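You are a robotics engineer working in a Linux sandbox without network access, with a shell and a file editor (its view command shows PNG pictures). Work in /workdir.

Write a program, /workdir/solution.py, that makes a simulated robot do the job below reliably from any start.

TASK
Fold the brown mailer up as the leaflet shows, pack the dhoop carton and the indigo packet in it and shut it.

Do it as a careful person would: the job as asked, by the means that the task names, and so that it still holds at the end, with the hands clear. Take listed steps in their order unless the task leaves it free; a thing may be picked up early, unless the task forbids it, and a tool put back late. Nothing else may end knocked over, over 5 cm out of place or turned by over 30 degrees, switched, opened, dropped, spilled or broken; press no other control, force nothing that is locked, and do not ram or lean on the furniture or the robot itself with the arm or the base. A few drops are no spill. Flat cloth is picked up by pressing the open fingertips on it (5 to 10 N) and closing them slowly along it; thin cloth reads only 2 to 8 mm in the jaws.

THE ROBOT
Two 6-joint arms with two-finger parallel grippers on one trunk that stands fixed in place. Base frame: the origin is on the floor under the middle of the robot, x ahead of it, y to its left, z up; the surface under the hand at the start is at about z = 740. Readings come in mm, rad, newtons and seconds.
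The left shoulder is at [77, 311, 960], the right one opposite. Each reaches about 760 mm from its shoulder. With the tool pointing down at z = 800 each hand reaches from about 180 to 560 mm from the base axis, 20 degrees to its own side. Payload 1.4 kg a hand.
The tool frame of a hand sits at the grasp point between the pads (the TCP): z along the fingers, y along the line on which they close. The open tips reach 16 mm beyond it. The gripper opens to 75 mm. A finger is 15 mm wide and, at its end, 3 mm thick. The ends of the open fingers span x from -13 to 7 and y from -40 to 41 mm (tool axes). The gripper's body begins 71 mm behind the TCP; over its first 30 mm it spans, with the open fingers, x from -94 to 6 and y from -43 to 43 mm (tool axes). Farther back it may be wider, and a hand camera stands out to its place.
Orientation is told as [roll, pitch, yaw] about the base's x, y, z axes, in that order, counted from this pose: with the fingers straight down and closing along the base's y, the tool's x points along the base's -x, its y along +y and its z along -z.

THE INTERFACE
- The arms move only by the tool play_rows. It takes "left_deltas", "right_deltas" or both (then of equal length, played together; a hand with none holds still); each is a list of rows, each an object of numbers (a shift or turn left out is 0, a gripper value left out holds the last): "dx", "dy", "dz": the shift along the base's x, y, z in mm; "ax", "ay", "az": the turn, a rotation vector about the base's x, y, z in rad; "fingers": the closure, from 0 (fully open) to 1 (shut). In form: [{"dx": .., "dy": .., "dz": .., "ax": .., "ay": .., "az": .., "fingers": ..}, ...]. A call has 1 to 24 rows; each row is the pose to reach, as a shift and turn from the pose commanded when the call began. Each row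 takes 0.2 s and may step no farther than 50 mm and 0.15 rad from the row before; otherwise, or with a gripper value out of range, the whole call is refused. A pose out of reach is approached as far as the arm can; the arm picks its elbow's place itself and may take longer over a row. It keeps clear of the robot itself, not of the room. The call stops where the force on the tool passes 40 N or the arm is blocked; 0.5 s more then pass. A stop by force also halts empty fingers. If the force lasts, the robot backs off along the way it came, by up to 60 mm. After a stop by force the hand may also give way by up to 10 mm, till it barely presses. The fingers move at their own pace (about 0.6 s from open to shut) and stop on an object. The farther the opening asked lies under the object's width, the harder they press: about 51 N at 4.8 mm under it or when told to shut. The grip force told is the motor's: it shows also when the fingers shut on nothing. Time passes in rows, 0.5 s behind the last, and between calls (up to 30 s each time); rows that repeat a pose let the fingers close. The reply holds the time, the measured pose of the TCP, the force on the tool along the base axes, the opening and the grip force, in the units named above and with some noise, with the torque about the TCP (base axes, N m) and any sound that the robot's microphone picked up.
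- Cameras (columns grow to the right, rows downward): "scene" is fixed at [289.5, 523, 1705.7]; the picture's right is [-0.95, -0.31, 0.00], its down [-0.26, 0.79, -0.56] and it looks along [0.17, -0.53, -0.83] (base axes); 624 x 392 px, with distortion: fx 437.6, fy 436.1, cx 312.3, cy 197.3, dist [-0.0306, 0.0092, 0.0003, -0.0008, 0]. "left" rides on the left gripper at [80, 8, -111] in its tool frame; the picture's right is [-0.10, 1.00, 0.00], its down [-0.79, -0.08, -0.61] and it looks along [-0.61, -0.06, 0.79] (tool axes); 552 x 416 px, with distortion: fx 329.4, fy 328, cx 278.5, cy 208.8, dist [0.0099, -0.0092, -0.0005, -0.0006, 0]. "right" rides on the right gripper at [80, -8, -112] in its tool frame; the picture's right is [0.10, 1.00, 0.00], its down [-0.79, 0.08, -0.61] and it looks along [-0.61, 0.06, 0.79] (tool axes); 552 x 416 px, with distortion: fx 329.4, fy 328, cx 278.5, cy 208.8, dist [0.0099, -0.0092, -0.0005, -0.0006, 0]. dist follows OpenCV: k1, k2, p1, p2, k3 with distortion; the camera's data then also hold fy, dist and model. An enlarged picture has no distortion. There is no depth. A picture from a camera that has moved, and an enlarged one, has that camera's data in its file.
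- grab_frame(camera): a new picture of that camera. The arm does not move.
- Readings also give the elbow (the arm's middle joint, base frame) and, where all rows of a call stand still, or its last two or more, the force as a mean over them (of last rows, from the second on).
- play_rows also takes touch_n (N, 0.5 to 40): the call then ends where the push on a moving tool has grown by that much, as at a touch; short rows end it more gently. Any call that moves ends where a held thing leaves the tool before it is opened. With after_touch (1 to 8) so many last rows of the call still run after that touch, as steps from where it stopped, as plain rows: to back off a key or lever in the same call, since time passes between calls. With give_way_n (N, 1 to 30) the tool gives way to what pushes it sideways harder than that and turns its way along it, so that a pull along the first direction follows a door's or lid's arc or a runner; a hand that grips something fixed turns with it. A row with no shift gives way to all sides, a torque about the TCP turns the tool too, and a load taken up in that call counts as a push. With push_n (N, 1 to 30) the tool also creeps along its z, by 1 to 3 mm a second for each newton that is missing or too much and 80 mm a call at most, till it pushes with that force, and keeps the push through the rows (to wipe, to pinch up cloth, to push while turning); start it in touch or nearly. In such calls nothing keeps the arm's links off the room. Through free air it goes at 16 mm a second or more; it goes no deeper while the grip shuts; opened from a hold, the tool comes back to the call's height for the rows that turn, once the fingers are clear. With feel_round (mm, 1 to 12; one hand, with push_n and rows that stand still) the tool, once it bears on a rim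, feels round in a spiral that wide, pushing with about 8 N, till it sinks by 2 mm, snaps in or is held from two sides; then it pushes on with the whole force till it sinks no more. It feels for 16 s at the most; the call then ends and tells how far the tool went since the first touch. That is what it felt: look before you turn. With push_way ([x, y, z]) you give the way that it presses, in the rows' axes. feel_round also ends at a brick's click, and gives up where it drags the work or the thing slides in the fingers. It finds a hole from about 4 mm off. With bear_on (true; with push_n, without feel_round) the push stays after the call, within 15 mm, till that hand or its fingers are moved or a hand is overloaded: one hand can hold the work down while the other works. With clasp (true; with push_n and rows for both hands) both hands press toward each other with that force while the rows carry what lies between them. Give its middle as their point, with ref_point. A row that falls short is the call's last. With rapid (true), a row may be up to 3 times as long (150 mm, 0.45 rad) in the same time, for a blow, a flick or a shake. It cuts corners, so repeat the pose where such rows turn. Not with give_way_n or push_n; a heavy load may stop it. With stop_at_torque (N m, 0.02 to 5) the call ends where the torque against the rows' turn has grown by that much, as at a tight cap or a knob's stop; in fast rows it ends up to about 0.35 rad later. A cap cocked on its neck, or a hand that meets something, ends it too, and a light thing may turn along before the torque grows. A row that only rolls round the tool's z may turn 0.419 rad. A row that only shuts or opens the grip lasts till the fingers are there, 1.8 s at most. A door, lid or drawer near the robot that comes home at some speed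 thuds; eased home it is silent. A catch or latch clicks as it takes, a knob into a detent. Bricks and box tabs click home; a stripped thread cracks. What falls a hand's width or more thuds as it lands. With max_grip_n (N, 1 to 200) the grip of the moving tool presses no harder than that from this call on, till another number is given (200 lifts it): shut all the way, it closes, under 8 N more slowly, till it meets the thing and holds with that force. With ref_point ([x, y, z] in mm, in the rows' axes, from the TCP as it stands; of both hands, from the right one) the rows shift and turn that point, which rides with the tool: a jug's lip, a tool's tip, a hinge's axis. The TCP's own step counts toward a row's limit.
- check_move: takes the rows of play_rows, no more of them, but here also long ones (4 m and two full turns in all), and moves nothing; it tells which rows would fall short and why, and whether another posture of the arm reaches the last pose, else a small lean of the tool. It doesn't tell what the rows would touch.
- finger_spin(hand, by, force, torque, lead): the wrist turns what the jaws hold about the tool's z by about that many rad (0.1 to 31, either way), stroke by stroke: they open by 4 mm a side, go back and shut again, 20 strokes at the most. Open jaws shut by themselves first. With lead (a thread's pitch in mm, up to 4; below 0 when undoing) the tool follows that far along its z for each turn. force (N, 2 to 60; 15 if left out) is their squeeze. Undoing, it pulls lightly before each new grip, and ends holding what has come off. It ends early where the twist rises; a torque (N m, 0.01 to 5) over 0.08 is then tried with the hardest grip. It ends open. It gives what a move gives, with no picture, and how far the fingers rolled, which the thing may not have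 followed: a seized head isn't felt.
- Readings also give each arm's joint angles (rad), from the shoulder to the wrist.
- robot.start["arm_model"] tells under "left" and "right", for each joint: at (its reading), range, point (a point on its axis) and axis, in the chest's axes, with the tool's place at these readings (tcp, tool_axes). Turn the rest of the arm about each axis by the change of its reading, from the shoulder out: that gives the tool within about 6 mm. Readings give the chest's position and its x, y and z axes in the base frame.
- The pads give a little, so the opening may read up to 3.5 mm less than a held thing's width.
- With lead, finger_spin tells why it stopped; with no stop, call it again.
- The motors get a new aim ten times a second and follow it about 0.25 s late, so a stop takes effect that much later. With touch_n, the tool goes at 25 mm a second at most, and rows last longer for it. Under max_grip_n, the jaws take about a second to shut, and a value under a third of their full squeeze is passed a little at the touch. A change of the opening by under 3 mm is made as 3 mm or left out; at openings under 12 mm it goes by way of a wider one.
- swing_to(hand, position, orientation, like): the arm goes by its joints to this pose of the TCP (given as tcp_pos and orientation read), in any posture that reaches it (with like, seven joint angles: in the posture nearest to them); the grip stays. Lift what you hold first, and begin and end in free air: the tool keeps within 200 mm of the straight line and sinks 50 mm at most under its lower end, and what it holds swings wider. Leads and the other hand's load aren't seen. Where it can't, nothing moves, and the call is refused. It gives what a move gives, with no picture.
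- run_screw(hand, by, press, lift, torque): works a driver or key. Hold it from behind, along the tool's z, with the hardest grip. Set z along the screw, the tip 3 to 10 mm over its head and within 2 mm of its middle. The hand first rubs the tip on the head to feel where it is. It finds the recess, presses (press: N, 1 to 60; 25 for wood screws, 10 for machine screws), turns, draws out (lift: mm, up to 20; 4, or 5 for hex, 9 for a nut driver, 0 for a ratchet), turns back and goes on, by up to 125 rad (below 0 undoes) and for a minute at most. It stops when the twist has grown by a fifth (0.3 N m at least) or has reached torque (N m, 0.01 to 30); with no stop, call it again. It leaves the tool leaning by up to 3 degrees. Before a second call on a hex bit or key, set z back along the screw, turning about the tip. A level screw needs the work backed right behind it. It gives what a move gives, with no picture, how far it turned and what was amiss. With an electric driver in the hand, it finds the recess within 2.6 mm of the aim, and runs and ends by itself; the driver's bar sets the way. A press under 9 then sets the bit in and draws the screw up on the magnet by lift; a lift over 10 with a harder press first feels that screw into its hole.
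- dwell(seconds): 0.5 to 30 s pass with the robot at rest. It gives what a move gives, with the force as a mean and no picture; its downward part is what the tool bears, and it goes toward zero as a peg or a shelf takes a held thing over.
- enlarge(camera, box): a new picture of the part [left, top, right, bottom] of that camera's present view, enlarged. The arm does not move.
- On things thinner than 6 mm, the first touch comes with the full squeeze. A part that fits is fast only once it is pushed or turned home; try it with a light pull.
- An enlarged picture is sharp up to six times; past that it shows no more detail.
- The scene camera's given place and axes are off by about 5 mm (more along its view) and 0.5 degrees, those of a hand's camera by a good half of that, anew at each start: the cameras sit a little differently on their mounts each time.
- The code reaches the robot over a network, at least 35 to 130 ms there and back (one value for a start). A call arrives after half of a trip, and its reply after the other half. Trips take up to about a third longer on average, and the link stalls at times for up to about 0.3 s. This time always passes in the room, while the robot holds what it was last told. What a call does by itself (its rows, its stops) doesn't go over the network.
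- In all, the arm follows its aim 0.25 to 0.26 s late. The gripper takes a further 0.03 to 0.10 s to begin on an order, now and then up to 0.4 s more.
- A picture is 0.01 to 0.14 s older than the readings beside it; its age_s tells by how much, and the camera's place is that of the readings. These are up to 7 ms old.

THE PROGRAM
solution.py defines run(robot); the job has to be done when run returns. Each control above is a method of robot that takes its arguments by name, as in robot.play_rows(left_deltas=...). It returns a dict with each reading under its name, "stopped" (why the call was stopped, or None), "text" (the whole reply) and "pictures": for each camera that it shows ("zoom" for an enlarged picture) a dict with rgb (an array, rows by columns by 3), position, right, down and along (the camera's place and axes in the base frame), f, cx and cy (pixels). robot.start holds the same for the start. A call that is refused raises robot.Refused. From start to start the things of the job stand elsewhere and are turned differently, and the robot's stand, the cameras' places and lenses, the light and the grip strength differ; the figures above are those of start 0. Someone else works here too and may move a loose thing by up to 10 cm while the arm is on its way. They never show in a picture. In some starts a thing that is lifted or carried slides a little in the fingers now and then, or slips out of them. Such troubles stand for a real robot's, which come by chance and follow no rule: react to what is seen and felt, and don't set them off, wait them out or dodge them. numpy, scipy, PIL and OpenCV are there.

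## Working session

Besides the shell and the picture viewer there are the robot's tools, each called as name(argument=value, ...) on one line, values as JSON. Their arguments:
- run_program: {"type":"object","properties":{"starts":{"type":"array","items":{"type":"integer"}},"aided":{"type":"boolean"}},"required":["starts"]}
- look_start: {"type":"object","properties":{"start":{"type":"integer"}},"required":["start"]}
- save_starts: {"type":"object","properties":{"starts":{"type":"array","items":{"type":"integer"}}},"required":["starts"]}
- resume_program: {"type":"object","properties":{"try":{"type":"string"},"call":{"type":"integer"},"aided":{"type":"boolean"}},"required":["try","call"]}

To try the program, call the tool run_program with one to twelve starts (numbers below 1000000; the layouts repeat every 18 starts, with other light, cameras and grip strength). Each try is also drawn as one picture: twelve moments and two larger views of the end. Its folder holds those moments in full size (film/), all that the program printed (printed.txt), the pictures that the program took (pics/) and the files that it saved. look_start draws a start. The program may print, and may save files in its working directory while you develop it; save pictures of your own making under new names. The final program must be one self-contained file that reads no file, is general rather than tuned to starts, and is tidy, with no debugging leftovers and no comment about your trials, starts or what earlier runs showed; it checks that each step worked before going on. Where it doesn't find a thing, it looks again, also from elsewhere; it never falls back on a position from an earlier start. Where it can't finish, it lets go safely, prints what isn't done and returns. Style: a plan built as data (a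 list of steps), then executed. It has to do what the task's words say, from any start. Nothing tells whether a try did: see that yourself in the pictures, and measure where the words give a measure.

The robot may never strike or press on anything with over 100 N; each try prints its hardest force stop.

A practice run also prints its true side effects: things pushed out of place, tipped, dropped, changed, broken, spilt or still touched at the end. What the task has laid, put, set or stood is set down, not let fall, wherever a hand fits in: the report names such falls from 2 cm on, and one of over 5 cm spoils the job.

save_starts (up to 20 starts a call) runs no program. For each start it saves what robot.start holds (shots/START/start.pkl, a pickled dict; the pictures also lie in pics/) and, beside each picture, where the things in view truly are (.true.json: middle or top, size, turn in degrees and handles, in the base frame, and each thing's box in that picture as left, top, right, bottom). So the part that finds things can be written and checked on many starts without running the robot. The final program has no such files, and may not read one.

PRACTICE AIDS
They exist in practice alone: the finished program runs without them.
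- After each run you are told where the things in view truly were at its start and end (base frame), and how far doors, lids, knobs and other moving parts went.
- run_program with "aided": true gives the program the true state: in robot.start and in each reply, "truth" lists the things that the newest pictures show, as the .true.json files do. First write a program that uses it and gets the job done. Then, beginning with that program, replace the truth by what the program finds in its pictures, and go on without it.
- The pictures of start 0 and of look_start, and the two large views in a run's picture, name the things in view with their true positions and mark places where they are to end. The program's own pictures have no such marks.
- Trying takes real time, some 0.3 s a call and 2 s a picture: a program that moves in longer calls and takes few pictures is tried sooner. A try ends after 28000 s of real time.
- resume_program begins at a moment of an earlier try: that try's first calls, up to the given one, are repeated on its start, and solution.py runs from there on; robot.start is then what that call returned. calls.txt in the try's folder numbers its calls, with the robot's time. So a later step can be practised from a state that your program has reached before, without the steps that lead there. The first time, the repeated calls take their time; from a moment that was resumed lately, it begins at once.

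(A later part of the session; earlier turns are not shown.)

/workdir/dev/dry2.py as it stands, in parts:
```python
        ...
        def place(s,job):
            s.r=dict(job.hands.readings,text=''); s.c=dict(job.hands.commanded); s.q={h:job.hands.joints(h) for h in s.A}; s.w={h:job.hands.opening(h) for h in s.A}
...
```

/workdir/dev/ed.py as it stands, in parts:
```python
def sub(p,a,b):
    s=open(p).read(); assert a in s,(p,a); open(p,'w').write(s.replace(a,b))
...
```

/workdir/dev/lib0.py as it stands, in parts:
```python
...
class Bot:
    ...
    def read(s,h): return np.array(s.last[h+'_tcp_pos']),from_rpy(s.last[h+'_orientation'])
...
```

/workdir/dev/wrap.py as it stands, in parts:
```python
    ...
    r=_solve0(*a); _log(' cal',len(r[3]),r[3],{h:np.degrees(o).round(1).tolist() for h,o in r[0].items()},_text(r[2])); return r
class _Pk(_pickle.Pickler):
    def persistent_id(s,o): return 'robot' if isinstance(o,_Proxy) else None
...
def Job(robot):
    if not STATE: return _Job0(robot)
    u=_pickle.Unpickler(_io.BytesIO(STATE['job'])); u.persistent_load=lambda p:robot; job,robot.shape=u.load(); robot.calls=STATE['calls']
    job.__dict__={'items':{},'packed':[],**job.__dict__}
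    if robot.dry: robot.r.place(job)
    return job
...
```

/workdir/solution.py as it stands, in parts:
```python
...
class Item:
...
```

```bash
cd /workdir; cat src/f_*.py src/g_*.py src/h_*.py
```

```text
# ---------------------------------------------------------------------------------------------------
# What the steps share
# ---------------------------------------------------------------------------------------------------

CAMERA_DOUBT = (1, 1, 1, 0.004, 0.004, 0.004)
AJAR = 36          # the opening with which a panel is met and left
FLAP_REST, FLAP_HELD = 34, 66


def over(box, point, turn, opening=None, force=(0, 0, 0), contact=(0, 0, 0)):
    """An aim that is given in the mailer's level frame."""
    axes = box.ground[:3, :3]
    return Aim(apply(box.ground, point), axes @ turn, opening, axes @ force, contact)


def by_faces(box, panel, spot, along, across, opening=0, down=0):
    """The aim that has a panel between the pads. The spot and the directions are those on the flat blank."""
    return Aim(box.point(panel, *spot), box.axes(panel) @ pointing((*along, 0), (*across, 0)), opening, -down * Z)


def by_side_flap(box, side, angle, opening=0, down=0, tilt=5):
    """The aim that has a side's inner wall between the pads, folded by `angle` from the outer wall."""
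    sign = SIDES[side]
    return by_faces(box.but(side, top=0, inner=angle), f'{side}_inner', (0, sign * (INNER_V + 42)),
                    (sin(tilt), -sign * cos(tilt)), (-1, 0), opening, down)


def way_to_flap(box, side, tilt):
    """Five aims: steep open jaws come in along a side flap, then shut as they lift it."""
    angle, flap = box[f'{side}_top'] + box[f'{side}_inner'], f'{side}_inner'
    meeting = replace(by_side_flap(box, side, 58, AJAR + 2, tilt=tilt),
                      point=by_side_flap(box, side, max(36, angle + 3)).point)
    outside = meeting.point + 50 * SIDES[side] * box.axes(flap)[:, 1]
    return [replace(meeting, point=outside + 25 * box.axes('floor')[:, 2]), replace(meeting, point=outside), meeting,
            by_side_flap(box, side, 58, tilt=tilt), by_side_flap(box, side, FLAP_HELD, down=2, tilt=tilt)]


class Eyes:
    """Turns the hand cameras' pictures into views."""

    def __init__(self, robot, hands):
        self.robot, self.hands = robot, hands
        self.told = {side: np.linalg.inv(arm.tool) @ camera_pose(robot.start['pictures'][side])
                     for side, arm in hands.arms.items()}
        self.mounts = dict(self.told)

    def view(self, side):
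        picture = self.robot.grab_frame(camera=side)['pictures'][side]
        arm = self.hands.arms[side]
        joints, _ = arm.inverse(camera_pose(picture) @ np.linalg.inv(self.told[side]), self.hands.joints(side))
        view = View(picture, arm.forward(joints + arm.offsets) @ self.mounts[side],
                    self.hands.parts(side)[:-3] + self.hands.parts(OTHER[side]))
        view.joints = joints
        return view


class Job:
    """What is known about the things, and the acts that several steps use."""

    def __init__(self, robot):
        self.hands = Hands(robot)
        self.eyes = Eyes(robot, self.hands)
        self.box = Shape.flat(x=400)
        self.room = None     # the least and the greatest x of the blank as found: so much of the table is free
        self.lane = None     # the y at which the mailer is folded
        self.holds = {}      # for each hand that holds the mailer, its pose in the frame of the floor
        self.latched = set()
        self.items = {}      # where each item was seen last
        self.packed = []

    def look(self, expected=None, sides=SIDES, **doubts):
        """Fits the mailer to new pictures from where the hands are."""
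        expected = expected or self.box
        views = [self.eyes.view(side) for side in sides]
        doubts = dict(x=10, y=10, yaw=4) | {name: 8 for name in CREASES if expected[name]} | doubts
        fit = self.fit(views, expected, expected, doubts)
        if fit.quality < 0.6:
            doubts |= dict(x=100, y=100, yaw=30)
            fit = max(fit, self.fit(views, scan_table(views, expected, 120), expected, doubts), key=lambda f: f.quality)
        if fit.quality < 0.4:
            raise Trouble('the mailer is not to be made out')
        self.box = fit.shape
        return fit

    @staticmethod
    def fit(views, start, expected, doubts):
        shape, _ = search_shape(views, start, expected, doubts, (16, 8, 4, 2))
        return fit_edges([copy(view) for view in views], shape, expected, doubts, CAMERA_DOUBT)

    def look_over(self, expected=None, **doubts):
        """Takes the free hands up to where they see all of the mailer, and looks."""
        middle = apply(self.box.ground, (10, 0, 30))
        self.hands.travel({side: lookout(side, middle) for side in SIDES if side not in self.holds})
        return self.look(expected, **doubts)

    def held(self, box, side, down=0):
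        """The aim of a holding hand that has the mailer's floor where `box` has it."""
        tool = box.frame('floor') @ self.holds[side]
        return Aim(tool[:3, 3], tool[:3, :3], 0, -down * Z)

    def note_hold(self, side):
        self.holds[side] = np.linalg.inv(self.box.frame('floor')) @ self.hands.tool(side)

    def hold_flaps(self, sides, tilt=None):
        """Grips side flaps by their faces, which holds the whole mailer."""
        box, ways = self.box, {}
        for side in [side for side in sides if side not in self.holds]:
            tilts = [tilt] if tilt else (5, -10, 20, -20, 30, -30, 40)
            way = partial(way_to_flap, box, side)
            ways[side] = way(self.hands.arms[side].easiest(tilts, way))
        if not ways:
            return
        self.hands.travel({side: way[0] for side, way in ways.items()})
        self.hands.move({side: way[1:3] for side, way in ways.items()}, step=25)
        self.hands.move({side: way[3:] for side, way in ways.items()}, step=8, rest=3)
        self.hands.check_grip(ways)
        for side, way in ways.items():
            self.holds[side] = np.linalg.inv(box.frame('floor')) @ way[-1].pose
            self.box = self.box.but(side, top=0, inner=FLAP_HELD)

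    def let_flaps_go(self, sides):
        ways = {}
        for side in [side for side in sides if side in self.holds]:
            tilt = np.degrees(np.arcsin(self.holds.pop(side)[0, 2]))
            self.box = self.box.but(side, inner=FLAP_REST)
            ways[side] = way_to_flap(self.box, side, tilt)[::-1]
        if ways:
            self.hands.move({side: way[2:3] for side, way in ways.items()}, step=8)
            self.hands.move({side: way[3:] for side, way in ways.items()}, step=25, rest=0)

    def carry(self, shapes, down=0, step=40):
        """Takes the mailer through the given places with the hands that hold it."""
        self.hands.move({side: [self.held(box, side, down) for box in shapes] for side in self.holds}, step)
        self.hands.check_grip(self.holds)
        self.box = shapes[-1]


# ---------------------------------------------------------------------------------------------------
# Steps: finding the blank
# ---------------------------------------------------------------------------------------------------

def sight_blank(job, side, blank):
    """Looks at the flat blank with one camera, whose pose may be far off. None if it doesn't show well."""
    view = job.eyes.view(side)
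    for reach in (0, 200):
        start = scan_table([view], blank, reach) if reach else blank
        shape, _ = search_shape([view], start, start, dict(x=30, y=30, yaw=8), (16, 8, 4, 2))
        fitted = copy(view)
        fit = fit_edges([fitted], shape, shape, {}, (30, 30, 30, 0.1, 0.1, 0.1))
        if fit.quality > 0.7 and fit.seen.sum() > 60:
            return Sighting(side, view.joints, fitted, shape, fit.information)
    return None


def varied_lookouts(arm, side, blank, count):
    """Easy lookouts on the blank whose postures differ as much as can be."""
    far = blank.outline()[:, 0].max()
    choices = []
    for lean, ahead, spin in product((0, 25, 50), (-20, 5, 30), (-70, -25, 20, 65, 110)):
        aim = lookout(side, blank.point('floor', 20, 40 * SIDES[side]), 300, lean, ahead, spin)
        x, _, z = apply(aim.pose, np.vstack(hand_parts(WIDEST))).T
        if z.min() > TABLE + 75 and x.max() < far - 30 and arm.room(aim) > 12:
            choices.append((aim, arm.posture_for(aim)[0]))
    chosen = choices[:1]
    while len(chosen) < min(count, len(choices)):
        chosen.append(max(choices, key=lambda a: min(np.linalg.norm(a[1] - b[1]) for b in chosen)))
    return [aim for aim, _ in sorted(chosen, key=lambda choice: choice[1][5])]


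def stand_by(side):
    return Aim(vec(330, 400 * SIDES[side], TABLE + 210), hand_turn(side), WIDEST)


def calibrate(job):
    """Finds the blank, and from many views of it the true angles of the joints and places of the cameras."""
    hands, blank, sightings = job.hands, job.box, []
    for side in SIDES:
        for y in (0, 150, -150):
            hands.travel({side: lookout(side, vec(blank['x'], blank['y'] + y, TABLE), 400),
                          OTHER[side]: stand_by(OTHER[side])})
            if sighting := sight_blank(job, side, blank):
                break
        else:
            raise Trouble('the blank is not to be seen')
        blank = sighting.blank
        sightings.append(sighting)
        for aim in varied_lookouts(hands.arms[side], side, blank, 8):
            hands.travel({side: aim}, rest=3)
            sightings += filter(None, [sight_blank(job, side, blank)])
        hands.travel({side: stand_by(side)})
    offsets, mounts, job.box, errors = solve_calibration(hands.arms, job.eyes.told, sightings)
    agreeing = [each.side for each, error in zip(sightings, errors) if error < 7]
    if min(map(agreeing.count, SIDES)) < 6 or len(agreeing) < len(sightings) - 2:
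        raise Trouble('the views of the blank do not agree')
    for side in SIDES:
        hands.arms[side].offsets, job.eyes.mounts[side] = offsets[side], mounts[side]
    x = job.box.outline()[:, 0]
    job.room, job.lane = (x.min(), x.max()), min(0, job.box['y'] / 2)


# ---------------------------------------------------------------------------------------------------
# Steps: the front and back walls and their ears
# ---------------------------------------------------------------------------------------------------

SETTING_TIME = 13    # seconds for which a crease is held


def placed(job, x, **changes):
    """The mailer square to the robot and as near to `x` as the free part of the table allows."""
    box = job.box.but(x=0, y=job.lane, yaw=0, z=0, roll=0, pitch=0).but(**changes)
    nearest = job.room[0] + 35 + FLOOR_U * np.interp(box['pitch'], (0, 25), (1, -1))
    return box.but(x=max(nearest, min(x, job.room[1] + 15 - box.outline()[:, 0].max())))


def way_between(box, place):
    return [box.but(**{name: box[name] + (place[name] - box[name]) * share for name in ('x', 'y', 'yaw')})
            for share in np.linspace(0, 1, 5)]


def lies_at(box, place, within):
    return np.hypot(box['x'] - place['x'], box['y'] - place['y']) < within and abs(box['yaw']) < within / 3


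def raise_side_flaps(job):
    """Squeezes the blank between two fingertips, so that its side flaps rise and can be gripped."""
    hands, root, top = job.hands, 161, 80
    length = END_V - root

    def tip(side, ahead, out, height, lean=15, inward=0, down=0):
        sign = SIDES[side]
        return over(job.box, (0, sign * out, height), hand_turn(side, lean, ahead), WIDEST,
                    (0, -sign * inward, -down), (0, 38 * sign, TIP))

    def tips(path):
        return {side: [tip(side, aheads[side], *each) for each in path] for side in SIDES}

    def on_arc(angle, force=9):
        slant = angle - min(angle / 2, 20)
        return root + length * cos(angle), length * sin(angle), 15 + angle / 5, force * cos(slant), force * sin(slant)

    job.look_over()
    hover, beside, away = (END_V + 14, 80), (END_V + 14, 8), (END_V + 15, 110, 20)
    aheads = {side: hands.arms[side].easiest((0, 10, -10, 20, -20), lambda ahead: [
        tip(side, ahead, *each) for each in (beside, on_arc(top), away)]) for side in SIDES}
    hands.travel({side: tip(side, aheads[side], *hover) for side in SIDES})
    job.look()
    hands.move(tips([hover, beside]), rest=0)
    hands.move(tips([(END_V + 12, 0, 15, 0, 4), (END_V, 0, 15, 2, 4), (END_V, 0, 15, 9, 4)]), step=8)
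    hands.move(tips([on_arc(angle) for angle in np.linspace(0, top, 8)[1:]]), step=16)
    hands.move(tips([on_arc(top, 0), (END_V + 15, 70, 25), away]), step=20)
    job.look_over(job.box.but(left_inner=25, right_inner=25), left_inner=15, right_inner=15)


def side_flaps_raised(job):
    return min(job.box['left_inner'], job.box['right_inner']) > 14


def bring_to_place(job):
    job.hold_flaps(SIDES)
    job.carry(way_between(job.box, placed(job, 340))[1:], step=15)
    job.let_flaps_go(SIDES)
    job.look_over()


def crease_back_wall(job):
    """Tips the floor up about the back crease, while the table keeps the back wall and the lid down."""
    job.hold_flaps(SIDES, tilt=15)
    job.carry([placed(job, 340 - 1.6 * angle, pitch=angle, back=angle) for angle in np.linspace(0, 68, 8)], down=3)
    job.hands.wait(10)
    job.carry([placed(job, x, pitch=angle, back=angle) for x, angle in ((275, 56), (345, 45))], down=1.5)


def fold_front_wall(job):
    """The right hand offers the front wall to the left, which folds it till its ears meet the side walls."""
    hands = job.hands

    def by_wall(box, opening=0, down=0):
        return by_faces(box, 'front', (-FLOOR_U - 54, 36), (cos(36), -sin(36)), Y[:2], opening, down)

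    def tipped(front):
        pitch = max(0, 45 * (1 - front / 88))
        return placed(job, 345, front=front, pitch=pitch, back=max(pitch, 30))

    job.hold_flaps(['right'], tilt=15)
    job.carry([tipped(job.box['front'])], down=1)
    job.let_flaps_go(['left'])
    hands.move({'left': [by_wall(job.box, 52).backed(70), by_wall(job.box, 52)]})
    hands.pinch(['left'])
    shapes = [tipped(front) for front in np.linspace(job.box['front'], 88, 5)]
    hands.move({'left': [by_wall(box, down=2.5) for box in shapes], 'right': [job.held(box, 'right', 2) for box in shapes]})
    box = job.box = shapes[-1]
    hands.move({'left': [by_wall(box.but(front=front), down=2.5) for front in (105, 125, 141)]})
    hands.wait(SETTING_TIME)
    hands.move({'left': [by_wall(box.but(front=front), down=1) for front in (120, 100, 84)]}, rest=0)
    hands.set_jaws(['left'], AJAR)
    hands.move({'left': [by_wall(box.but(front=84), AJAR).backed(70)]})
    job.look_over(box.but(front=82))


def fold_back_wall(job):
    """The left hand folds the back wall by the lid, which it also bends back out of the way."""
    hands = job.hands

    def by_wing(box, opening=0, back=0):
        aim = by_faces(box, 'left_wing', (180, 104 + back), (-cos(62), -sin(62)), (-1, 0), opening)
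        if opening:     # open jaws come in steeper than the lid stands, to keep the wrist off the table
            aim.turn = about(box.ground[:3, 1], min(0, box['back'] + box['lid'] - box['pitch'] - 77)) @ aim.turn
        return aim

    def shaped(back, lid, pitch=0):
        """`lid` counts from the table."""
        return placed(job, 385, back=back, lid=lid - back + pitch, pitch=pitch)

    def pressing(back, lid, down):
        box = shaped(back, lid)
        return by_wing(box).pushing(-down * Z, box.point('back', LID_U, 70, 0))

    job.hold_flaps(['right'], tilt=15)
    back, tip = job.box['back'], min(0, job.box['back'] + job.box['lid'] - 68)
    job.carry([placed(job, 385)], step=12)
    hands.travel({'left': over(job.box, (0, 220, 220), hand_turn('left', 30, 0, -40), 71, contact=(0, 0, TIP))})
    job.carry([placed(job, 385, pitch=pitch) for pitch in (tip / 2, tip)], down=1, step=20)
    hands.move({'left': [by_wing(job.box, 71, back=62), by_wing(job.box, 71)]})
    hands.move({'left': [by_wing(job.box)]})
    hands.check_grip(['left'])
    shapes = [shaped(back + (max(back, 76) - back) * share, 68 + 16 * share, tip * (1 - share))
              for share in np.linspace(0, 1, 4)]
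    hands.move({'left': [replace(by_wing(box), force=-0.5 * Z) for box in shapes],
                'right': [job.held(box, 'right', 1) for box in shapes]})
    job.box = shapes[-1]
    job.let_flaps_go(['right'])
    hands.move({'left': [replace(by_wing(shaped(back, lid)), force=-down * Z)
                         for back, lid, down in ((90, 99, 1.5), (105, 113, 2.5), (120, 123, 3))]})
    hands.move({'left': [pressing(*each) for each in ((132, 130, 5), (141, 132, 9), (141, 120, 14), (141, 105, 15),
                                                      (141, 88, 15), (141, 70, 15))]}, step=15)
    hands.wait(SETTING_TIME)
    hands.move({'left': [pressing(*each) for each in ((141, 85, 8), (120, 75, 3), (100, 70, 1), (90, 70, 0))]})
    hands.move({'left': [by_wing(shaped(90, 70), WIDEST)] * 2 + [by_wing(shaped(90, 70), WIDEST, back=62)]}, step=20)
    job.look_over(job.box.but(back=80, lid=-36, left_back_ear=-8, right_back_ear=-8))


def fold_ear(job, side, wall):
    """Swings an ear in by its faces, while the other hand holds the mailer."""
    hands, sign, ear = job.hands, SIDES[side], f'{side}_{wall}_ear'
    spot, along, across = {'back': ((FLOOR_U + 47, 126 * sign), (-cos(35), -sin(35) * sign), (0, sign)),
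                           'front': ((-FLOOR_U - 48, 126 * sign), (1, 0), (0, -sign))}[wall]

    def by_ear(angle, opening=0, upright=88):
        return by_faces(job.box.but(**{ear: angle, wall: upright}), ear, spot, along, across, opening)

    if OTHER[side] not in job.holds:
        job.hold_flaps([OTHER[side]])
        job.let_flaps_go([side])
        job.look_over()
    first, resting = max(job.box[ear], 0 if wall == 'back' else 12), job.box[wall] + 3
    hands.travel({side: by_ear(first, 30, resting).backed(75)})
    hands.move({side: [by_ear(first, 30, resting)]})
    hands.move({side: [by_ear(first)]})
    hands.check_grip([side])
    hands.move({side: [by_ear(angle) for angle in np.linspace(first, 146, 8)]})
    hands.wait(SETTING_TIME)
    hands.move({side: [by_ear(115), by_ear(88, upright=resting)]}, rest=0)
    hands.set_jaws([side], 30)
    hands.move({side: [by_ear(88, 30, resting).backed(70)]})
    job.look_over(job.box.but(**{ear: 86}))
```

```bash
cd /workdir; cat src/i_*.py src/k_*.py src/z_*.py
```

```text
# ---------------------------------------------------------------------------------------------------
# Steps: the side walls
# ---------------------------------------------------------------------------------------------------

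LOOSE = 13    # the opening that keeps a double wall together but leaves the ears in it free


def at_ears(box, side, height, opening=0, force=(0, 0, 0)):
    """The aim that has a side's two ears between the fingers."""
    ends = [box.point(f'{side}_{wall}_ear', u, 141.5 * SIDES[side]) for wall, u in (('front', -100), ('back', 100))]
    middle = apply(np.linalg.inv(box.ground), ends)[:, 0].mean()
    return over(box, (middle, 91.5 * SIDES[side], height), hand_turn(side, 0, 22), opening, force, (0, 0, TIP))


def draw_ears_down(job, side, goal, loosen=()):
    """Pinches a side's two ears lightly and draws them down to the floor, which stands the front and back walls
    up to about `goal`. A hand in `loosen` keeps the ears only until they are pinched."""
    hands, box, floor = job.hands, job.box, 2 * HALF_CARD
    start = at_ears(box, side, floor + np.clip(1.4 * (goal - (box['front'] + box['back']) / 2), 2, 15), 26)
    hands.move({side: [start]}, step=20, rest=2)
    hands.insist(side, start)
    hands.set_jaws([side], 2.2, grip=6, rest=8)     # asked to shut all the way, they would squeeze thin card fully
    hands.check_grip([side])
    for hand in loosen:
        hands.set_jaws([hand], LOOSE, rest=3)
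    end = at_ears(box, side, floor, force=(-3, 0, -7))     # the lid makes the back wall the heavier one
    hands.move({side: [end]}, step=5, rest=2)
    hands.insist(side, end, Y + Z)
    job.look(box.but(front=min(goal, 89), back=min(goal, 89)), front=3, back=3)
    if max(job.box['front'], job.box['back']) > goal + 3.5:
        end = at_ears(box, side, floor + 3.5, force=(-3, 0, -3))
        hands.move({side: [end]}, step=5, rest=2)
        hands.insist(side, end, Y + Z, within=1)
    hands.set_jaws([side], 0, grip=30, rest=3)
    job.note_hold(side)


def clamp_ears(job, side):
    """Holds the front and back walls nearly upright, but not so far in that they are in the inner wall's way."""
    job.hands.travel({side: at_ears(job.box, side, 110, 26)})
    job.hands.move({side: [at_ears(job.box, side, 70, 26)]}, rest=0)
    draw_ears_down(job, side, 87)


def astride(box, side, u, height, ahead, opening, down=0):
    """The aim that has a side's double wall between the fingers."""
    return over(box, (u, EAR_V * SIDES[side], height), hand_turn(side, 0, ahead), opening, -down * Z, (0, 0, TIP))


def hold_wall(job, side):
    aim = astride(job.box, side, 10, 36, 30, AJAR)
    job.hands.travel({side: astride(job.box, side, 0, 110, 30, AJAR)})
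    job.hands.move({side: [aim]}, step=25)
    job.hands.pinch([side], 6, 12, grip=30)
    job.note_hold(side)


def lift_off(job, side):
    """Lets go of what a hand holds from above."""
    job.holds.pop(side, None)
    job.hands.release(side, 24)
    here = job.hands.here(side)
    job.hands.move({side: [replace(here, point=here.point + rise * Z) for rise in (6, 100)]}, step=25)


def raise_outer_wall(job, side):
    """Pulls the outer wall up by the inner one, so that it keeps standing far enough to be pushed."""
    hands, sign = job.hands, SIDES[side]

    def by_flap(outer, inner, lift=0, inward=0, opening=0):
        """`inner` counts from the table; the forces act along the outer wall's normal and toward its crease."""
        force = (0, -sign * (lift * sin(outer) + inward * cos(outer)), lift * cos(outer) - inward * sin(outer))
        aim = by_side_flap(job.box.but(side, outer=outer), side, inner - outer, opening)
        return replace(aim, force=job.box.ground[:3, :3] @ force)

    job.hold_flaps([side])
    hands.move({side: [by_flap(*each) for each in ((4, 65, 0, 2), (10, 78, 0, 4), (25, 88, 1, 4), (45, 95, 1, 3),
                                                   (68, 100, 1.5, 2), (90, 105, 1.7, 4))]}, step=15)
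    hands.wait(5)
    hands.move({side: [by_flap(70, 92, 0.7), by_flap(46, 78)]}, rest=0)
    del job.holds[side]
    hands.set_jaws([side], 52)
    hands.move({side: [by_flap(46, 78, opening=52).backed(55)]})
    job.look_over(job.box.but(side, outer=39, inner=34))


def roll_inner_wall(job, side):
    """One finger stands the outer wall up, breaks the top crease over the ears and rolls the inner wall in.
    It ends with the double wall pinched."""
    hands, sign, box = job.hands, SIDES[side], job.box

    def finger_on_inner(outer, top, inner, reach, lean, opening, force=0, slant=0, gap=0):
        """The tip of the inner finger on the inner wall, `reach` from its crease, pushing `slant` off downward."""
        point = box.but(side, outer=outer, top=top, inner=inner).point(f'{side}_inner', -8, sign * (INNER_V + reach), -gap)
        aim = over(box, Z, hand_turn(side, lean, 12), opening, force * vec(0, -sign * sin(slant), -cos(slant)),
                   (0, -sign * (opening / 2 + 1), TIP))
        return replace(aim, point=point)

    def play(path, step):
        hands.move({side: [finger_on_inner(*each) for each in path]}, step)

    hands.travel({side: over(box, (-8, 220 * sign, 140), hand_turn(side, 30, 12), 52, contact=(0, 0, TIP))})
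    hands.move({side: [over(box, (-8, 220 * sign, 55), hand_turn(side, 35, 12), 52, contact=(0, 0, TIP)),
                       finger_on_inner(40, 0, 32, 12, 35, 52, gap=22), finger_on_inner(42, 0, 32, 10, 35, 52, gap=3)]},
               step=25, rest=0)
    play([(60, 0, 29, 10, 35, 52, 0.7, 90), (75, 0, 29, 10, 35, 52, 1, 80), (88, 0, 30, 10, 35, 52, 1.5, 70)], 12)
    for top, inner, force, slant in ((12, 60, 8, 35), (20, 60, 12, 30), (40, 55, 13, 25), (65, 50, 12, 18), (85, 45, 12, 12)):
        play([(90, top, inner, 10, 35, 52, force, slant)], 6)
    play([(90, 60, 40, 10, 35, 52, 3, 35), (90, 55, 35, 20, 35, 52, 2, 40), (90, 55, 40, 30, 35, 50, 2, 30)], 6)
    for each in ((65, 55, 34, 28, 40), (80, 60, 38, 20, 32), (88, 70, 42, 12, 24), (90, 83, 44, 5, 17)):
        play([(90, *each, 2)], 6)
    hands.move({side: [astride(box, side, -8, 26, 12, 0)]}, step=6, rest=4, max_grip_n=200)
    hands.check_grip([side], 6, 12)
    job.look(box.but(side, outer=90, top=65, inner=115))
    job.note_hold(side)


def press_tabs_home(job, side):
    """With the double wall loosely between the fingers, the palm presses its tabs into their slots.
    Tabs that stand beside the slots are slid into them by shutting the jaws."""
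    hands, box = job.hands, job.box

    def palm(height, down):
        return astride(box, side, 25, height, 45, None).pushing(-down * Z, apply(box.ground, (-33, EAR_V * SIDES[side], 68)))

    hands.set_jaws([side], LOOSE, rest=3)
    hands.move({side: [palm(30, 0)]}, step=8)
    hands.move({side: [palm(23, 3), palm(20, 8), palm(17, 14)]}, step=6, rest=2)
    if hands.clicks < 2:
        hands.set_jaws([side], 0, grip=30, rest=5)
        hands.set_jaws([side], LOOSE, rest=3)
    hands.move({side: [palm(14, 21)]}, step=6, rest=2)
    hands.move({side: [palm(24, 0), astride(box, side, 10, 36, 30, LOOSE)]}, step=15)


def fold_side(job, side):
    hands, other = job.hands, OTHER[side]
    if other in job.latched:
        hold_wall(job, other)
    else:
        job.hold_flaps([side])
        job.look_over()
        clamp_ears(job, other)
    raise_outer_wall(job, side)
    hands.clicks = 0
    roll_inner_wall(job, side)
    for attempt in range(5):
        if attempt % 2 and other not in job.latched:
            hands.set_jaws([side], 0)
            hands.release(other, 26)
            job.box = job.box.but(front=84, back=84)
            draw_ears_down(job, other, 92, loosen=[side])
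        press_tabs_home(job, side)
        if hands.clicks >= 2:
            break
    else:
        raise Trouble('the tabs did not click home')
    job.latched.add(side)
    for hand in (other, side):
        lift_off(job, hand)
    job.look_over(job.box.but(side, top=87, inner=93))


# ---------------------------------------------------------------------------------------------------
# Steps: the lid
# ---------------------------------------------------------------------------------------------------

def on_lid(box, side, s, v, off=0):
    """The point `s` from the lid's crease and `v` to a side, `off` the lid toward its inside."""
    return box.point('lid', LID_U + s, SIDES[side] * v, HALF_CARD + off)


def along_lid(box, side, slant):
    """The tool's turn in the plane of the lid, pointing in from a side."""
    return box.axes('lid') @ pointing((-cos(slant), -sin(slant) * SIDES[side], 0), -X)


def by_lid_edge(box, side, opening=0, force=(0, 0, 0)):
    return Aim(on_lid(box, side, 68, 84), along_lid(box, side, 76), opening, force)


def by_folded_wing(box, side, opening=0, force=(0, 0, 0)):
    return Aim(on_lid(box, side, 46, 54, 1.5), along_lid(box, side, 74), opening, force, (0, 0, TIP))


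def behind_wing(box, side, angle, opening, force=0, reach=35, gap=0):
    """The tip of the finger that is on the lid's inside, on the outside of a wing."""
    wing, turn = f'{side}_wing', along_lid(box, side, 74)
    box = box.but(**{wing: angle})
    return Aim(box.point(wing, LID_U + 46, SIDES[side] * (WING_V + reach), -1 - gap), turn, opening,
               force * box.axes(wing)[:, 2], (0, np.sign(turn[:, 1] @ box.axes('lid')[:, 2]) * (opening / 2 + 1), TIP))


def fold_wing(job, side, holder):
    """Sweeps a wing over and pinches it to the lid, while the other hand takes up the push."""
    hands, box = job.hands, job.box
    hands.travel({side: behind_wing(box, side, 0, 55, reach=80, gap=20)})
    hands.move({side: [behind_wing(box, side, 0, 55, gap=15)]})
    for path in (((0, 55, 1), (20, 55, 3.5), (45, 55, 3.5)), ((70, 55, 3), (95, 55, 3), (120, 52, 3)),
                 ((140, 38, 2), (160, 24, 1))):
        sweep = [behind_wing(box, side, *each) for each in path]
        hands.move({side: sweep, OTHER[side]: [holder.pushing(holder.force - 0.6 * aim.force, aim.point) for aim in sweep]},
                   step=12)
    hands.move({side: [by_folded_wing(box, side)]}, rest=4)
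    hands.check_grip([side], 3.2, 10)
    job.box = box.but(side, wing=172)


def fold_wings(job):
    hands, box = job.hands, job.box

    def standing(angle):
        return box.but(lid=angle - box['back'])

    def meeting(angle):
        return replace(by_lid_edge(standing(55), 'right', 60), turn=along_lid(standing(angle), 'right', 76))

    hands.travel({'right': meeting(76).backed(72)})
    hands.move({'right': [meeting(70)]})
    hands.move({'right': [by_lid_edge(standing(64), 'right')]}, rest=3)
    hands.check_grip(['right'])
    hands.move({'right': [by_lid_edge(standing(angle), 'right', force=-Z) for angle in (74, 84, 94)]})
    job.box = standing(94)
    fold_wing(job, 'left', by_lid_edge(job.box, 'right', force=-0.5 * Z))
    hands.move({'right': [by_lid_edge(job.box, 'right', AJAR)]}, rest=2)
    hands.move({'right': [by_lid_edge(job.box, 'right', AJAR).backed(90)]})
    fold_wing(job, 'right', by_folded_wing(job.box, 'left', force=0 * Z))
    hands.wait(SETTING_TIME)
    hands.move({'right': [behind_wing(job.box, 'right', *each) for each in ((150, 40), (125, 55), (100, 60))]
                + [behind_wing(job.box, 'right', 100, 60, gap=gap) for gap in (20, 70)]}, step=15)
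    job.box = job.box.but(right_wing=103)
    job.note_hold('left')


def shut_lid(job):
    """The left hand brings the lid down by its folded wing, as the right keeps the tuck flap bent in."""
    hands, box = job.hands, placed(job, 440, lid=30)

    def behind_flap(lid, flap, reach, force, ahead, gap=0):
        shape = box.but(lid=lid, flap=flap)
        return Aim(shape.point('flap', FLAP_U + reach, -25, HALF_CARD - 5 - gap), box.ground[:3, :3] @ hand_turn('right', 25, ahead),
                   0, force * shape.axes('flap')[:, 2], (0, 0, TIP))

    def on_top(lid, down=0, gap=0):
        return Aim(on_lid(box.but(lid=lid), 'right', 92, 25, -2 - gap), box.ground[:3, :3] @ hand_turn('right', 15, 30),
                   0, -down * Z, (0, 0, TIP))

    def carrying(lid, opening=0):
        return by_folded_wing(box.but(lid=lid), 'left', opening, -2 * Z)

    hands.move({'left': [carrying(15), carrying(30)],
                'right': [over(box, (0, -200, 200), hand_turn('right', 40, 10), 0, contact=(0, 0, TIP)),
                          over(box, (-20, -130, 250), hand_turn('right', 25, 15), 0, contact=(0, 0, TIP))]}, step=25)
    hands.move({'right': [behind_flap(30, 0, 46, 0, 15, gap) for gap in (25, 6)]})
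    for path in (((30, 15, 46, 4, 15), (30, 35, 46, 6.5, 20)), ((30, 60, 44, 6, 28), (30, 85, 42, 5.5, 36)),
                 ((30, 105, 40, 5, 42), (30, 120, 38, 5, 45)), ((40, 118, 36, 4, 50), (50, 118, 34, 4, 55)),
                 ((58, 116, 32, 4, 58), (66, 114, 30, 4, 60))):
        sweep = [behind_flap(*each) for each in path]
        hands.move({'right': sweep, 'left': [carrying(each[0]).pushing(-2 * Z - 0.8 * aim.force, aim.point)
                                             for each, aim in zip(path, sweep)]}, step=12)
    hands.move({'right': [behind_flap(66, 100, 28, 0, 60, 15), behind_flap(66, 100, -25, 0, 45, 20), on_top(66, gap=20),
                          on_top(66, 2)], 'left': [carrying(66)] * 4}, step=15)
    del job.holds['left']
    leaving = by_folded_wing(box.but(lid=66), 'left', 15)
    hands.move({'left': [leaving]})
    hands.move({'left': [leaving.backed(70), over(box, (0, 220, 150), hand_turn('left', 50, 20), contact=(0, 0, TIP))]}, step=12)
    for lid, down in ((75, 3), (82, 4), (88, 5), (90, 10)):
        hands.move({'right': [on_top(lid, down)]}, step=6)
    hands.move({'right': [on_top(90, gap=5), on_top(90, gap=80)]}, step=20)
    job.box = box
    job.look_over(box.but(lid=90, flap=90, left_wing=100, right_wing=100))


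# ---------------------------------------------------------------------------------------------------
# The plan
# ---------------------------------------------------------------------------------------------------

ATTEMPTS = 3


@dataclass
class Step:
    name: str
    act: Callable
    done: Callable


def folded(crease, least):
    return lambda job: job.box[crease] > least


def latched(side):
    return lambda job: side in job.latched


def found(item):
    return lambda job: item in job.items


def packed(item):
    return lambda job: item in job.packed


PLAN = [
    Step('find the blank', calibrate, lambda job: job.room is not None),
    *(Step(f'see that the {item.name} is out of the way', partial(set_aside, item=item), found(item))
      for item in (DHOOP, INDIGO)),
    Step('raise the side flaps', raise_side_flaps, side_flaps_raised),
    Step('bring the blank to the work place', bring_to_place, lambda job: lies_at(job.box, placed(job, 340), 18)),
    Step('crease the back wall', crease_back_wall, folded('back', 20)),
    Step('fold up the front wall', fold_front_wall, folded('front', 72)),
    Step('fold up the back wall', fold_back_wall, folded('back', 72)),
    *(Step(f'fold in the {side} {wall} ear', partial(fold_ear, side=side, wall=wall), folded(f'{side}_{wall}_ear', 76))
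      for side in SIDES for wall in ('back', 'front')),
    *(Step(f'fold the {side} side wall', partial(fold_side, side=side), latched(side)) for side in SIDES),
    *(Step(f'pack the {item.name}', partial(pack, item=item), packed(item)) for item in (DHOOP, INDIGO)),
    Step('fold the wings', fold_wings, folded('right_wing', 90)),
    Step('shut the lid', shut_lid, folded('lid', 85)),
]


def let_go(job):
    """Takes the push off both hands, opens them, and draws them back and up."""
    hands = job.hands
    job.holds.clear()
    for side in SIDES:
        hands.release(side, min(WIDEST, max(hands.opening(side) + 8, 24)))
    for side in SIDES:
        here = hands.here(side)
        if here.point[2] < TABLE + 190:
            back = here.backed(70)
            hands.move({side: [back, replace(back, point=back.point + 50 * Z)]}, step=20)


def take_stock(job):
    let_go(job)
    if job.room is not None:
        job.look_over(job.box.but(pitch=0), x=25, y=25, yaw=10, **dict.fromkeys(CREASES, 20))


def carry_out(job, step):
    for attempt in range(ATTEMPTS):
        try:
            if attempt:
                take_stock(job)
            if not step.done(job):
                step.act(job)
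            if step.done(job):
                return True
            print(f'{step.name}: it did not work')
        except (Trouble, job.hands.robot.Refused) as trouble:
            print(f'{step.name}: {trouble}')
    return False


def run(robot):
    job = Job(robot)
    for index, step in enumerate(PLAN):
        if not carry_out(job, step):
            print('Not done:', '; '.join(each.name for each in PLAN[index:]))
            break
```

```bash
cd /workdir; cat src/e_*.py src/j_*.py; cat lg; cat dev/ed.py dev/core.py dev/it.py
```

```text
# ---------------------------------------------------------------------------------------------------
# Seeing the things to be packed
# ---------------------------------------------------------------------------------------------------

@dataclass(frozen=True)
class Item:
    name: str
    size: tuple
    side: str          # where to look for it first
    colours: tuple     # of its wrapper, strong and bleached: the least saturation, and the range of hues

    def corners(self, place):
        length, width, height = self.size
        return apply(place, corners((-length / 2, length / 2), (-width / 2, width / 2), (0, height)))

    def footprint(self, place):
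        return apply(place, corners(*(np.linspace(-span / 2, span / 2, 7) for span in self.size[:2]), (0,)))


DHOOP = Item('dhoop carton', (95, 45, 18), 'left', ((0.52, (5, 27)), (0.35, (5, 25)), (0.16, (2, 24))))
INDIGO = Item('indigo packet', (70, 50, 22), 'right', ((0.28, (205, 260)), (0.15, (212, 260))))
COMPASS = np.array([(cos(angle), sin(angle)) for angle in range(0, 360, 10)])


def lying(x, y, yaw, level=TABLE):
    return pose(about(Z, yaw), (x, y, level))


def bare_table(view):
    """Where the view shows the plain grey of the table."""
    _, saturation, value = np.moveaxis(cv2.cvtColor(cv2.blur(view.rgb, (3, 3)), cv2.COLOR_RGB2HSV), 2, 0)
    grey = (saturation < 0.2) & (view.hidden == 0)
    return (grey & (value > 0.4 * np.median(value[grey]))).astype(np.float32)


def wrapper_outlines(view, item):
    """Patches of an item's colour. Glare may bleach it, and a label may cut it in two."""
    hue, saturation, value = np.moveaxis(cv2.cvtColor(view.rgb, cv2.COLOR_RGB2HSV), 2, 0)
    for least, (first_hue, last_hue) in item.colours:
        mask = (hue > first_hue) & (hue < last_hue) & (saturation > least) & (value > 20) & (view.hidden == 0)
        mask = cv2.morphologyEx(mask.astype(np.uint8), cv2.MORPH_OPEN, np.ones((3, 3)))
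        pieces = [piece[:, 0] for piece in cv2.findContours(mask, cv2.RETR_EXTERNAL, cv2.CHAIN_APPROX_NONE)[0]]
        pieces = sorted((piece for piece in pieces if len(piece) > 25), key=len, reverse=True)[:10]
        yield from map(np.vstack, combinations_with_replacement(pieces, 2))


def find_in_view(view, item, level):
    """The pose of an item that lies flat at the height `level` and shows whole in the view, or None."""
    best, least = None, 1.6
    for pixels in wrapper_outlines(view, item):
        spots = view.on_level(pixels, level + item.size[2] / 2)[:, :2]
        (x, y), sides, angle = cv2.minAreaRect(spots.astype(np.float32))
        if not (0.75 < max(sides) / item.size[0] < 1.6 and 0.75 < min(sides) / item.size[1] < 1.9):
            continue
        extents = (pixels @ COMPASS.T).max(axis=0)

        def errors(values):
            """The last value is by how many pixels blur has shrunk the coloured patch."""
            model, depth = view.project(item.corners(lying(*values[:3], level)))
            gaps = np.r_[(model @ COMPASS.T).max(axis=0) - extents - values[3], 2 * (values[3] - 2.5)]
            return gaps * depth.mean() / view.focal[0]

        for yaw in (angle, angle + 90):
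            fit = least_squares(errors, (x, y, yaw, 3))
            if (error := np.sqrt(np.mean(fit.fun ** 2))) < least:
                best, least = lying(*fit.x[:3], level), error
    return best


# ---------------------------------------------------------------------------------------------------
# Steps: the things to be packed
# ---------------------------------------------------------------------------------------------------

GENTLE = 8       # the grip on an item
HOVER = 120      # the distance from which an item is looked at before and after it is handled
PLAIN_GRASPS = [(flip, ahead, 0) for ahead in (15, 0, 30, 45) for flip in (0, 180)]
SKEW_GRASPS = [(flip, ahead, lean) for lean in (0, 10, -10, 20, -20) for ahead in (0, 15, 30, -15, -30) for flip in (0, 180)]


def by_sides(place, grasp, opening=None, rise=0):
    """The aim that has an item's long sides between the fingertips."""
    flip, ahead, lean = grasp
    turn = place[:3, :3] @ about(Z, flip) @ about(X, lean) @ about(Y, -ahead) @ DOWN
    return Aim(apply(place, (0, 0, 7 + rise)), turn, opening, contact=(0, 0, TIP))


def way_to_item(place, grasp):
    return [by_sides(place, grasp, WIDEST).backed(distance) for distance in (HOVER, 0)]


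def turned_like(place, other):
    """The same place of an item, with its ends named so that they point as in another."""
    return place if place[:3, 0] @ other[:3, 0] > 0 else place @ pose(about(Z, 180))


def nearer_hand(job, point):
    return 'left' if point[1] > job.lane else 'right'


def easy_to_pack(job, place):
    arm = job.hands.arms[nearer_hand(job, place[:3, 3])]
    return any(min(map(arm.room, way_to_item(place, grasp))) > 4 for grasp in PLAIN_GRASPS)


def clearance(job, points):
    """How far some points stay from where the blank and the hands on it will be during the folding."""
    box, place = job.box, placed(job, 340)
    body, flaps, hands = (-128, 295, 148), (-64, 64, 236), (-50, 75, 275)       # least u, greatest u, greatest |v|
    zones = [(box, hands), (place, hands), (place.but(x=place['x'] + 45), hands)]
    zones += product(way_between(box, place), (body, flaps))
    gaps = []
    for shape, (near, far, wide) in zones:
        u, v, _ = apply(np.linalg.inv(shape.ground), points).T
        gaps.append(np.max([near - u, u - far, np.abs(v) - wide], axis=0).min(axis=0))
    return np.min(gaps, axis=0)


def look_at(job, spot):
    """A view of a spot on the table, from a camera that is clear of the shelf under the shoulders."""
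    side = nearer_hand(job, spot)
    aims = [lookout(side, spot, *choice) for choice in product((380, 310), (10, 30, -10, -30), (10, 25, -10), (0, -50, 50))]
    aims = [replace(aim, contact=aim.contact + 40 * X) for aim in aims]
    aims = [aim for aim in aims if apply(aim.pose, CAMERA)[0] > SHELF_FRONT + 25]
    job.hands.travel({side: job.hands.arms[side].easiest(aims, lambda aim: [aim]), OTHER[side]: stand_by(OTHER[side])})
    return job.eyes.view(side)


def spots_on(side):
    return [vec(x, y * SIDES[side], TABLE) for y in (300, 120) for x in (450, 520, 380, 590, 310, 240)]


def find_item(job, item):
    """Searches the table for an item, first where it was seen last."""
    last = [job.items[item][:3, 3]] if item in job.items else []
    for spot in last + spots_on(item.side) + spots_on(OTHER[item.side]):
        place = find_in_view(look_at(job, spot), item, TABLE)
        if place is not None and (np.abs(place[:3, 3] - spot) < (130, 300, 50)).all():
            job.items[item] = place
            return place
    raise Trouble(f'the {item.name} is not to be seen')


def pick_up(job, item, grasps):
    """Grips an item once a close look has shown that it still lies where it did. Returns hand and grasp."""
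    hands = job.hands
    for _ in range(4):
        place = job.items[item]
        side = nearer_hand(job, place[:3, 3])
        grasp = hands.arms[side].easiest(grasps, partial(way_to_item, place))
        hands.travel({side: way_to_item(place, grasp)[0], OTHER[side]: stand_by(OTHER[side])}, rest=3)
        seen = find_in_view(job.eyes.view(side), item, TABLE)
        if seen is None:
            seen = find_item(job, item)
        job.items[item] = seen = turned_like(seen, place)
        if np.abs(item.corners(seen) - item.corners(place)).max() < 20:
            break
    else:
        raise Trouble(f'the {item.name} does not show in one place')
    aim = by_sides(seen, grasp, WIDEST)
    hands.move({side: [aim.backed(45)]}, rest=0)
    hands.move({side: [aim]}, step=15, rest=2)
    hands.insist(side, aim)
    hands.pinch([side], item.size[1] - 6, item.size[1] + 4, GENTLE)
    return side, grasp


def put_down(job, item, side, grasp, place):
    """Lowers the held item to `place`, and draws the fingers up along it."""
    hands, width = job.hands, item.size[1]
    hands.move({side: [by_sides(place, grasp, rise=12)]}, step=20, rest=2)
    hands.check_grip([side], width - 6, width + 4)
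    hands.move({side: [by_sides(place, grasp)]}, step=6, rest=2)
    hands.insist(side, by_sides(place, grasp), within=1.5)
    hands.set_jaws([side], width + 7, rest=2)
    hands.move({side: [by_sides(place, grasp, rise=rise) for rise in (25, 100)]}, step=20, rest=0)
    job.items[item] = place


def free_places(job, item, side):
    """Places for an item on the bare table: first those out of the way, the nearest of them ahead."""
    here, grown = job.items[item], replace(item, size=np.add(item.size, 36))
    places = [pose(about(Z, turn) @ here[:3, :3], (x, job.lane + SIDES[side] * y, TABLE))
              for turn, x, y in product((0, 30, -30, 60, -60), range(300, 600, 15), range(180, 480, 15))]
    bare = np.zeros((len(places), 49))
    for spot in spots_on(side)[:3]:
        view = look_at(job, spot)
        points = np.array([grown.footprint(place) for place in places])
        bare += sample(bare_table(view), view.project(points.reshape(-1, 3))[0].reshape(-1, 49, 2))
    footprints = np.array([item.footprint(place) for place in places])
    x = footprints[..., 0]
    usable = (bare.min(axis=1) > 0.5) & (x.min(axis=1) > job.room[0] + 20) & (x.max(axis=1) < job.room[1] + 10)
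    merits = np.minimum(clearance(job, footprints), 20) - 0.03 * np.abs(footprints - item.footprint(here)).max(axis=(1, 2))
    return [places[index] for index in np.argsort(-merits) if usable[index] and merits[index] > -10]


def set_aside(job, item):
    """Moves an item to a better place, if it is in the way or hard to take and there is one."""
    hands, here = job.hands, find_item(job, item)
    if easy_to_pack(job, here) and clearance(job, item.footprint(here)) > 0:
        return
    places = free_places(job, item, nearer_hand(job, here[:3, 3]))
    if not places:
        return
    side, grasp = pick_up(job, item, PLAIN_GRASPS + SKEW_GRASPS)
    here = job.items[item]
    places = [turned_like(place, here) for place in places]
    place = next((place for place in places
                  if hands.arms[side].room(by_sides(place, grasp)) > 4 and easy_to_pack(job, place)), here)
    hands.move({side: [by_sides(each, grasp, rise=22) for each in (here, place)]}, step=25, rest=0)
    put_down(job, item, side, grasp, place)
    find_item(job, item)


def pack(job, item):
    """Lays an item crosswise into the middle of the mailer, on top of what is there."""
    hands, level = job.hands, 2 * HALF_CARD + sum(each.size[2] for each in job.packed)
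    if not easy_to_pack(job, find_item(job, item)):
        set_aside(job, item)
    side, grasp = pick_up(job, item, PLAIN_GRASPS)
    sign, width = SIDES[side], item.size[1]
    place = job.box.ground @ pose(about(Z, grasp[0] - 90 * sign), level * Z)
    above = by_sides(place, grasp, rise=88 - level)
    hands.move({side: [by_sides(job.items[item], grasp, rise=88)]}, step=25, rest=0)
    hands.check_grip([side], width - 6, width + 4)
    hands.travel({side: replace(above, point=above.point + 210 * sign * job.box.ground[:3, 1])}, rest=0)
    hands.check_grip([side], width - 6, width + 4)
    hands.move({side: [above]}, step=30, rest=2)
    hands.check_grip([side], width - 6, width + 4)
    hands.insist(side, above, within=1.5)
    put_down(job, item, side, grasp, place)
    hands.move({side: [by_sides(place, (grasp[0], 12, 0), WIDEST).backed(HOVER + 20)]}, rest=3)
    seen = find_in_view(job.eyes.view(side), item, TABLE + level)
    job.look_over()
    if seen is not None and np.abs(apply(np.linalg.inv(job.box.ground), item.corners(seen))[:, :2] / (44, 68)).max() < 1:
        job.packed.append(item)


#!/bin/bash
# ./lg [run number|-N last N] [grep -v pattern]
cd /workdir; if [[ $1 == -* ]]; then D=$(ls -d runs/* | tail $1); elif [[ -n $1 ]]; then D=$(ls -d runs/$1*); else D=$(ls -d runs/* | tail -1); fi
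for d in $D; do echo "### $d"; grep -Ev "${2:-    mv}" $d/log.txt | cut -c1-${W:-230}; done
def sub(p,a,b):
    s=open(p).read(); assert a in s,(p,a); open(p,'w').write(s.replace(a,b))
def between(p,a,b,new):
    s=open(p).read(); i=s.index(a); j=s.index(b,i+1) if b else len(s); open(p,'w').write(s[:i]+new+s[j:])
import glob,sys,os,pickle,json,time
for _f in sorted(glob.glob('/workdir/src/[a-z]_*.py')): exec(compile(open(_f).read(),_f,'exec'))
np.set_printoptions(suppress=True,linewidth=200,precision=2)
def overlay(view,shape,gain=1.2):
    im=np.clip(view.rgb[...,::-1]*gain,0,255).astype('u1').copy(); im[view.hidden>0]=im[view.hidden>0]*.6+(60,0,0)
    e=Edges(view,shape,4); w,s=e.match(shape,.8)
    for p,ok in zip(e.pixels,(s>0)&(abs(w)<2)): cv2.circle(im,tuple((p*16).round().astype(int)),16,(0,255,0) if ok else (0,0,255),-1,cv2.LINE_AA,4)
    return im
def sheet(ims,cols=3,scale=1,path='/tmp/a.png'):
    ims=list(ims)+[ims[0]*0]*(-len(ims)%cols); W=np.vstack([np.hstack(ims[i:i+cols]) for i in range(0,len(ims),cols)])
    cv2.imwrite(path,cv2.resize(W,None,fx=scale,fy=scale,interpolation=cv2.INTER_AREA))
exec(open('/workdir/dev/core.py').read())
def picture(run,call):
    grabs=[int(l.split()[0]) for l in open(run+'/calls.txt') if 'grab_frame' in l]
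    files=sorted(f for f in glob.glob(run+'/pics/*.png') if not os.path.basename(f).startswith('000'))
    f=files[grabs.index(call)-len(grabs)]; p=json.load(open(f[:-3]+'json')); p['rgb']=cv2.imread(f)[...,::-1].copy(); return p
def load_view(run,v): return View(picture(run,v[0]),v[2],v[3])
def load_item(f):
    d=pickle.load(open(f,'rb')); d['v']=load_view(os.path.dirname(f),d['view']); d['it']=DHOOP if 'dh' in d['item'] else INDIGO; return d
```

```bash
cd /workdir; python3 - <<'E'
exec(open('dev/ed.py').read())
sub('dev/wrap.py',"class _Pk(","Item.__hash__=lambda s:hash(s.name); Item.__eq__=lambda a,b:a.name==b.name\nclass _Pk(")
sub('dev/wrap.py',"    if robot.dry: robot.r.place(job)","    _it={i.name:i for i in(DHOOP,INDIGO)}; job.items={_it[k.name]:v for k,v in job.items.items()}; job.packed=[_it[k.name] for k in job.packed]\n    if robot.dry: robot.r.place(job)")
E
./b "runs/062_start16:raise the side" spy=1; cat dev/x2.py >> solution.py
```

```text
resume runs/062_start16 85 raise the side flaps
```

resume_program(try="runs/062_start16", call=85, aided=true)

```text
start 16: the program ran to its end; ended at 162 s after 35 calls; force stops 0; side effects: none; picture: runs/064_start16/film.png
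truly, at the start (base frame, mm): brown mailer middle [361.0, -9.0, 741.0], turned -59.0 degrees; dhoop carton middle [348.0, 294.0, 749.0], turned -9.0 degrees; brown mailer inside top [364.0, -7.0, 743.0], turned -59.0 degrees; indigo packet middle [407.0, -253.0, 751.0], turned -74.0 degrees; brown mailer left outer wall middle [296.0, 99.0, 741.0], turned to -0.0 degrees (shut 90.0, open 0.0); brown mailer left wall top middle [277.0, 130.0, 741.0], turned to 0.0 degrees (shut 90.0, open 0.0); brown mailer left back ear middle [377.0, 135.0, 741.0], turned to 0.0 degrees (shut 90.0, open 0.0); brown mailer left inner wall middle [259.0, 160.0, 741.0], turned to 0.0 degrees (shut 90.0, open 0.0); brown mailer left front ear middle [227.0, 44.0, 741.0], turned to -0.0 degrees (shut 90.0, open 0.0); brown mailer back wall middle [437.0, 37.0, 741.0], turned to -0.0 degrees (shut 90.0, open 0.0); brown mailer left lid wing middle [458.0, 173.0, 741.0], turned to 0.0 degrees (shut 90.0, open 0.0); brown mailer front wall middle [285.0, -55.0, 741.0], turned to 0.0 degrees (shut 90.0, open 0.0); brown mailer lid middle [512.0, 82.0, 741.0], turned to -0.0 degrees (shut 90.0, open 0.0); brown mailer right back ear middle [496.0, -62.0, 741.0], turned to 0.0 degrees (shut 90.0, open 0.0); brown mailer right outer wall middle [426.0, -117.0, 741.0], turned to -0.0 degrees (shut 90.0, open 0.0); brown mailer right front ear middle [345.0, -153.0, 741.0], turned to -0.0 degrees (shut 90.0, open 0.0)
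truly, at the end (base frame, mm): brown mailer middle [347.0, 33.0, 742.0], turned -64.0 degrees; dhoop carton middle [388.0, 357.0, 749.0], turned -9.0 degrees; brown mailer inside top [351.0, 35.0, 743.0], turned -64.0 degrees; indigo packet middle [497.0, -332.0, 751.0], turned -74.0 degrees; brown mailer right inner wall middle [433.0, -144.0, 742.0], turned to -0.0 degrees (shut 90.0, open 0.0); brown mailer right wall top middle [418.0, -112.0, 742.0], turned to -0.0 degrees (shut 90.0, open 0.0); brown mailer right outer wall middle [402.0, -80.0, 742.0], turned to 0.0 degrees (shut 90.0, open 0.0); brown mailer left outer wall middle [292.0, 146.0, 742.0], turned to 0.0 degrees (shut 90.0, open 0.0); brown mailer left wall top middle [276.0, 179.0, 742.0], turned to -0.1 degrees (shut 90.0, open 0.0); brown mailer left back ear middle [375.0, 175.0, 742.0], turned to 0.0 degrees (shut 90.0, open 0.0); brown mailer right front ear middle [319.0, -109.0, 742.0], turned to 0.0 degrees (shut 90.0, open 0.0); brown mailer left front ear middle [218.0, 98.0, 741.0], turned to 0.0 degrees (shut 90.0, open 0.0); brown mailer left inner wall middle [260.0, 210.0, 742.0], turned to 0.0 degrees (shut 90.0, open 0.0); brown mailer right back ear middle [476.0, -32.0, 742.0], turned to 0.0 degrees (shut 90.0, open 0.0); brown mailer back wall middle [427.0, 72.0, 742.0], turned to -0.0 degrees (shut 90.0, open 0.0); brown mailer front wall middle [267.0, -6.0, 742.0], turned to 0.0 degrees (shut 90.0, open 0.0)
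truly, parts that move: brown mailer left outer wall turns from 90 (shut) to 0 (open) degrees: -0 at the start, -0 to -0 on the way, 0 at the end; brown mailer left wall top turns from 90 (shut) to 0 (open) degrees: 0 at the start, -0.1 to 0.1 on the way, -0.1 at the end; brown mailer left back ear turns from 90 (shut) to 0 (open) degrees: 0 at the start, 0 to 0 on the way, 0 at the end; brown mailer left inner wall turns from 90 (shut) to 0 (open) degrees: 0 at the start, 0 to 0.1 on the way, 0 at the end; brown mailer left front ear turns from 90 (shut) to 0 (open) degrees: -0 at the start, -0 to -0 on the way, 0 at the end; brown mailer back wall turns from 90 (shut) to 0 (open) degrees: -0 at the start, -0 to -0 on the way, -0 at the end; brown mailer left lid wing turns from 90 (shut) to 0 (open) degrees: 0 at the start, 0 to 0 on the way, 0 at the end; brown mailer front wall turns from 90 (shut) to 0 (open) degrees: 0 at the start, 0 to 0 on the way, 0 at the end
```

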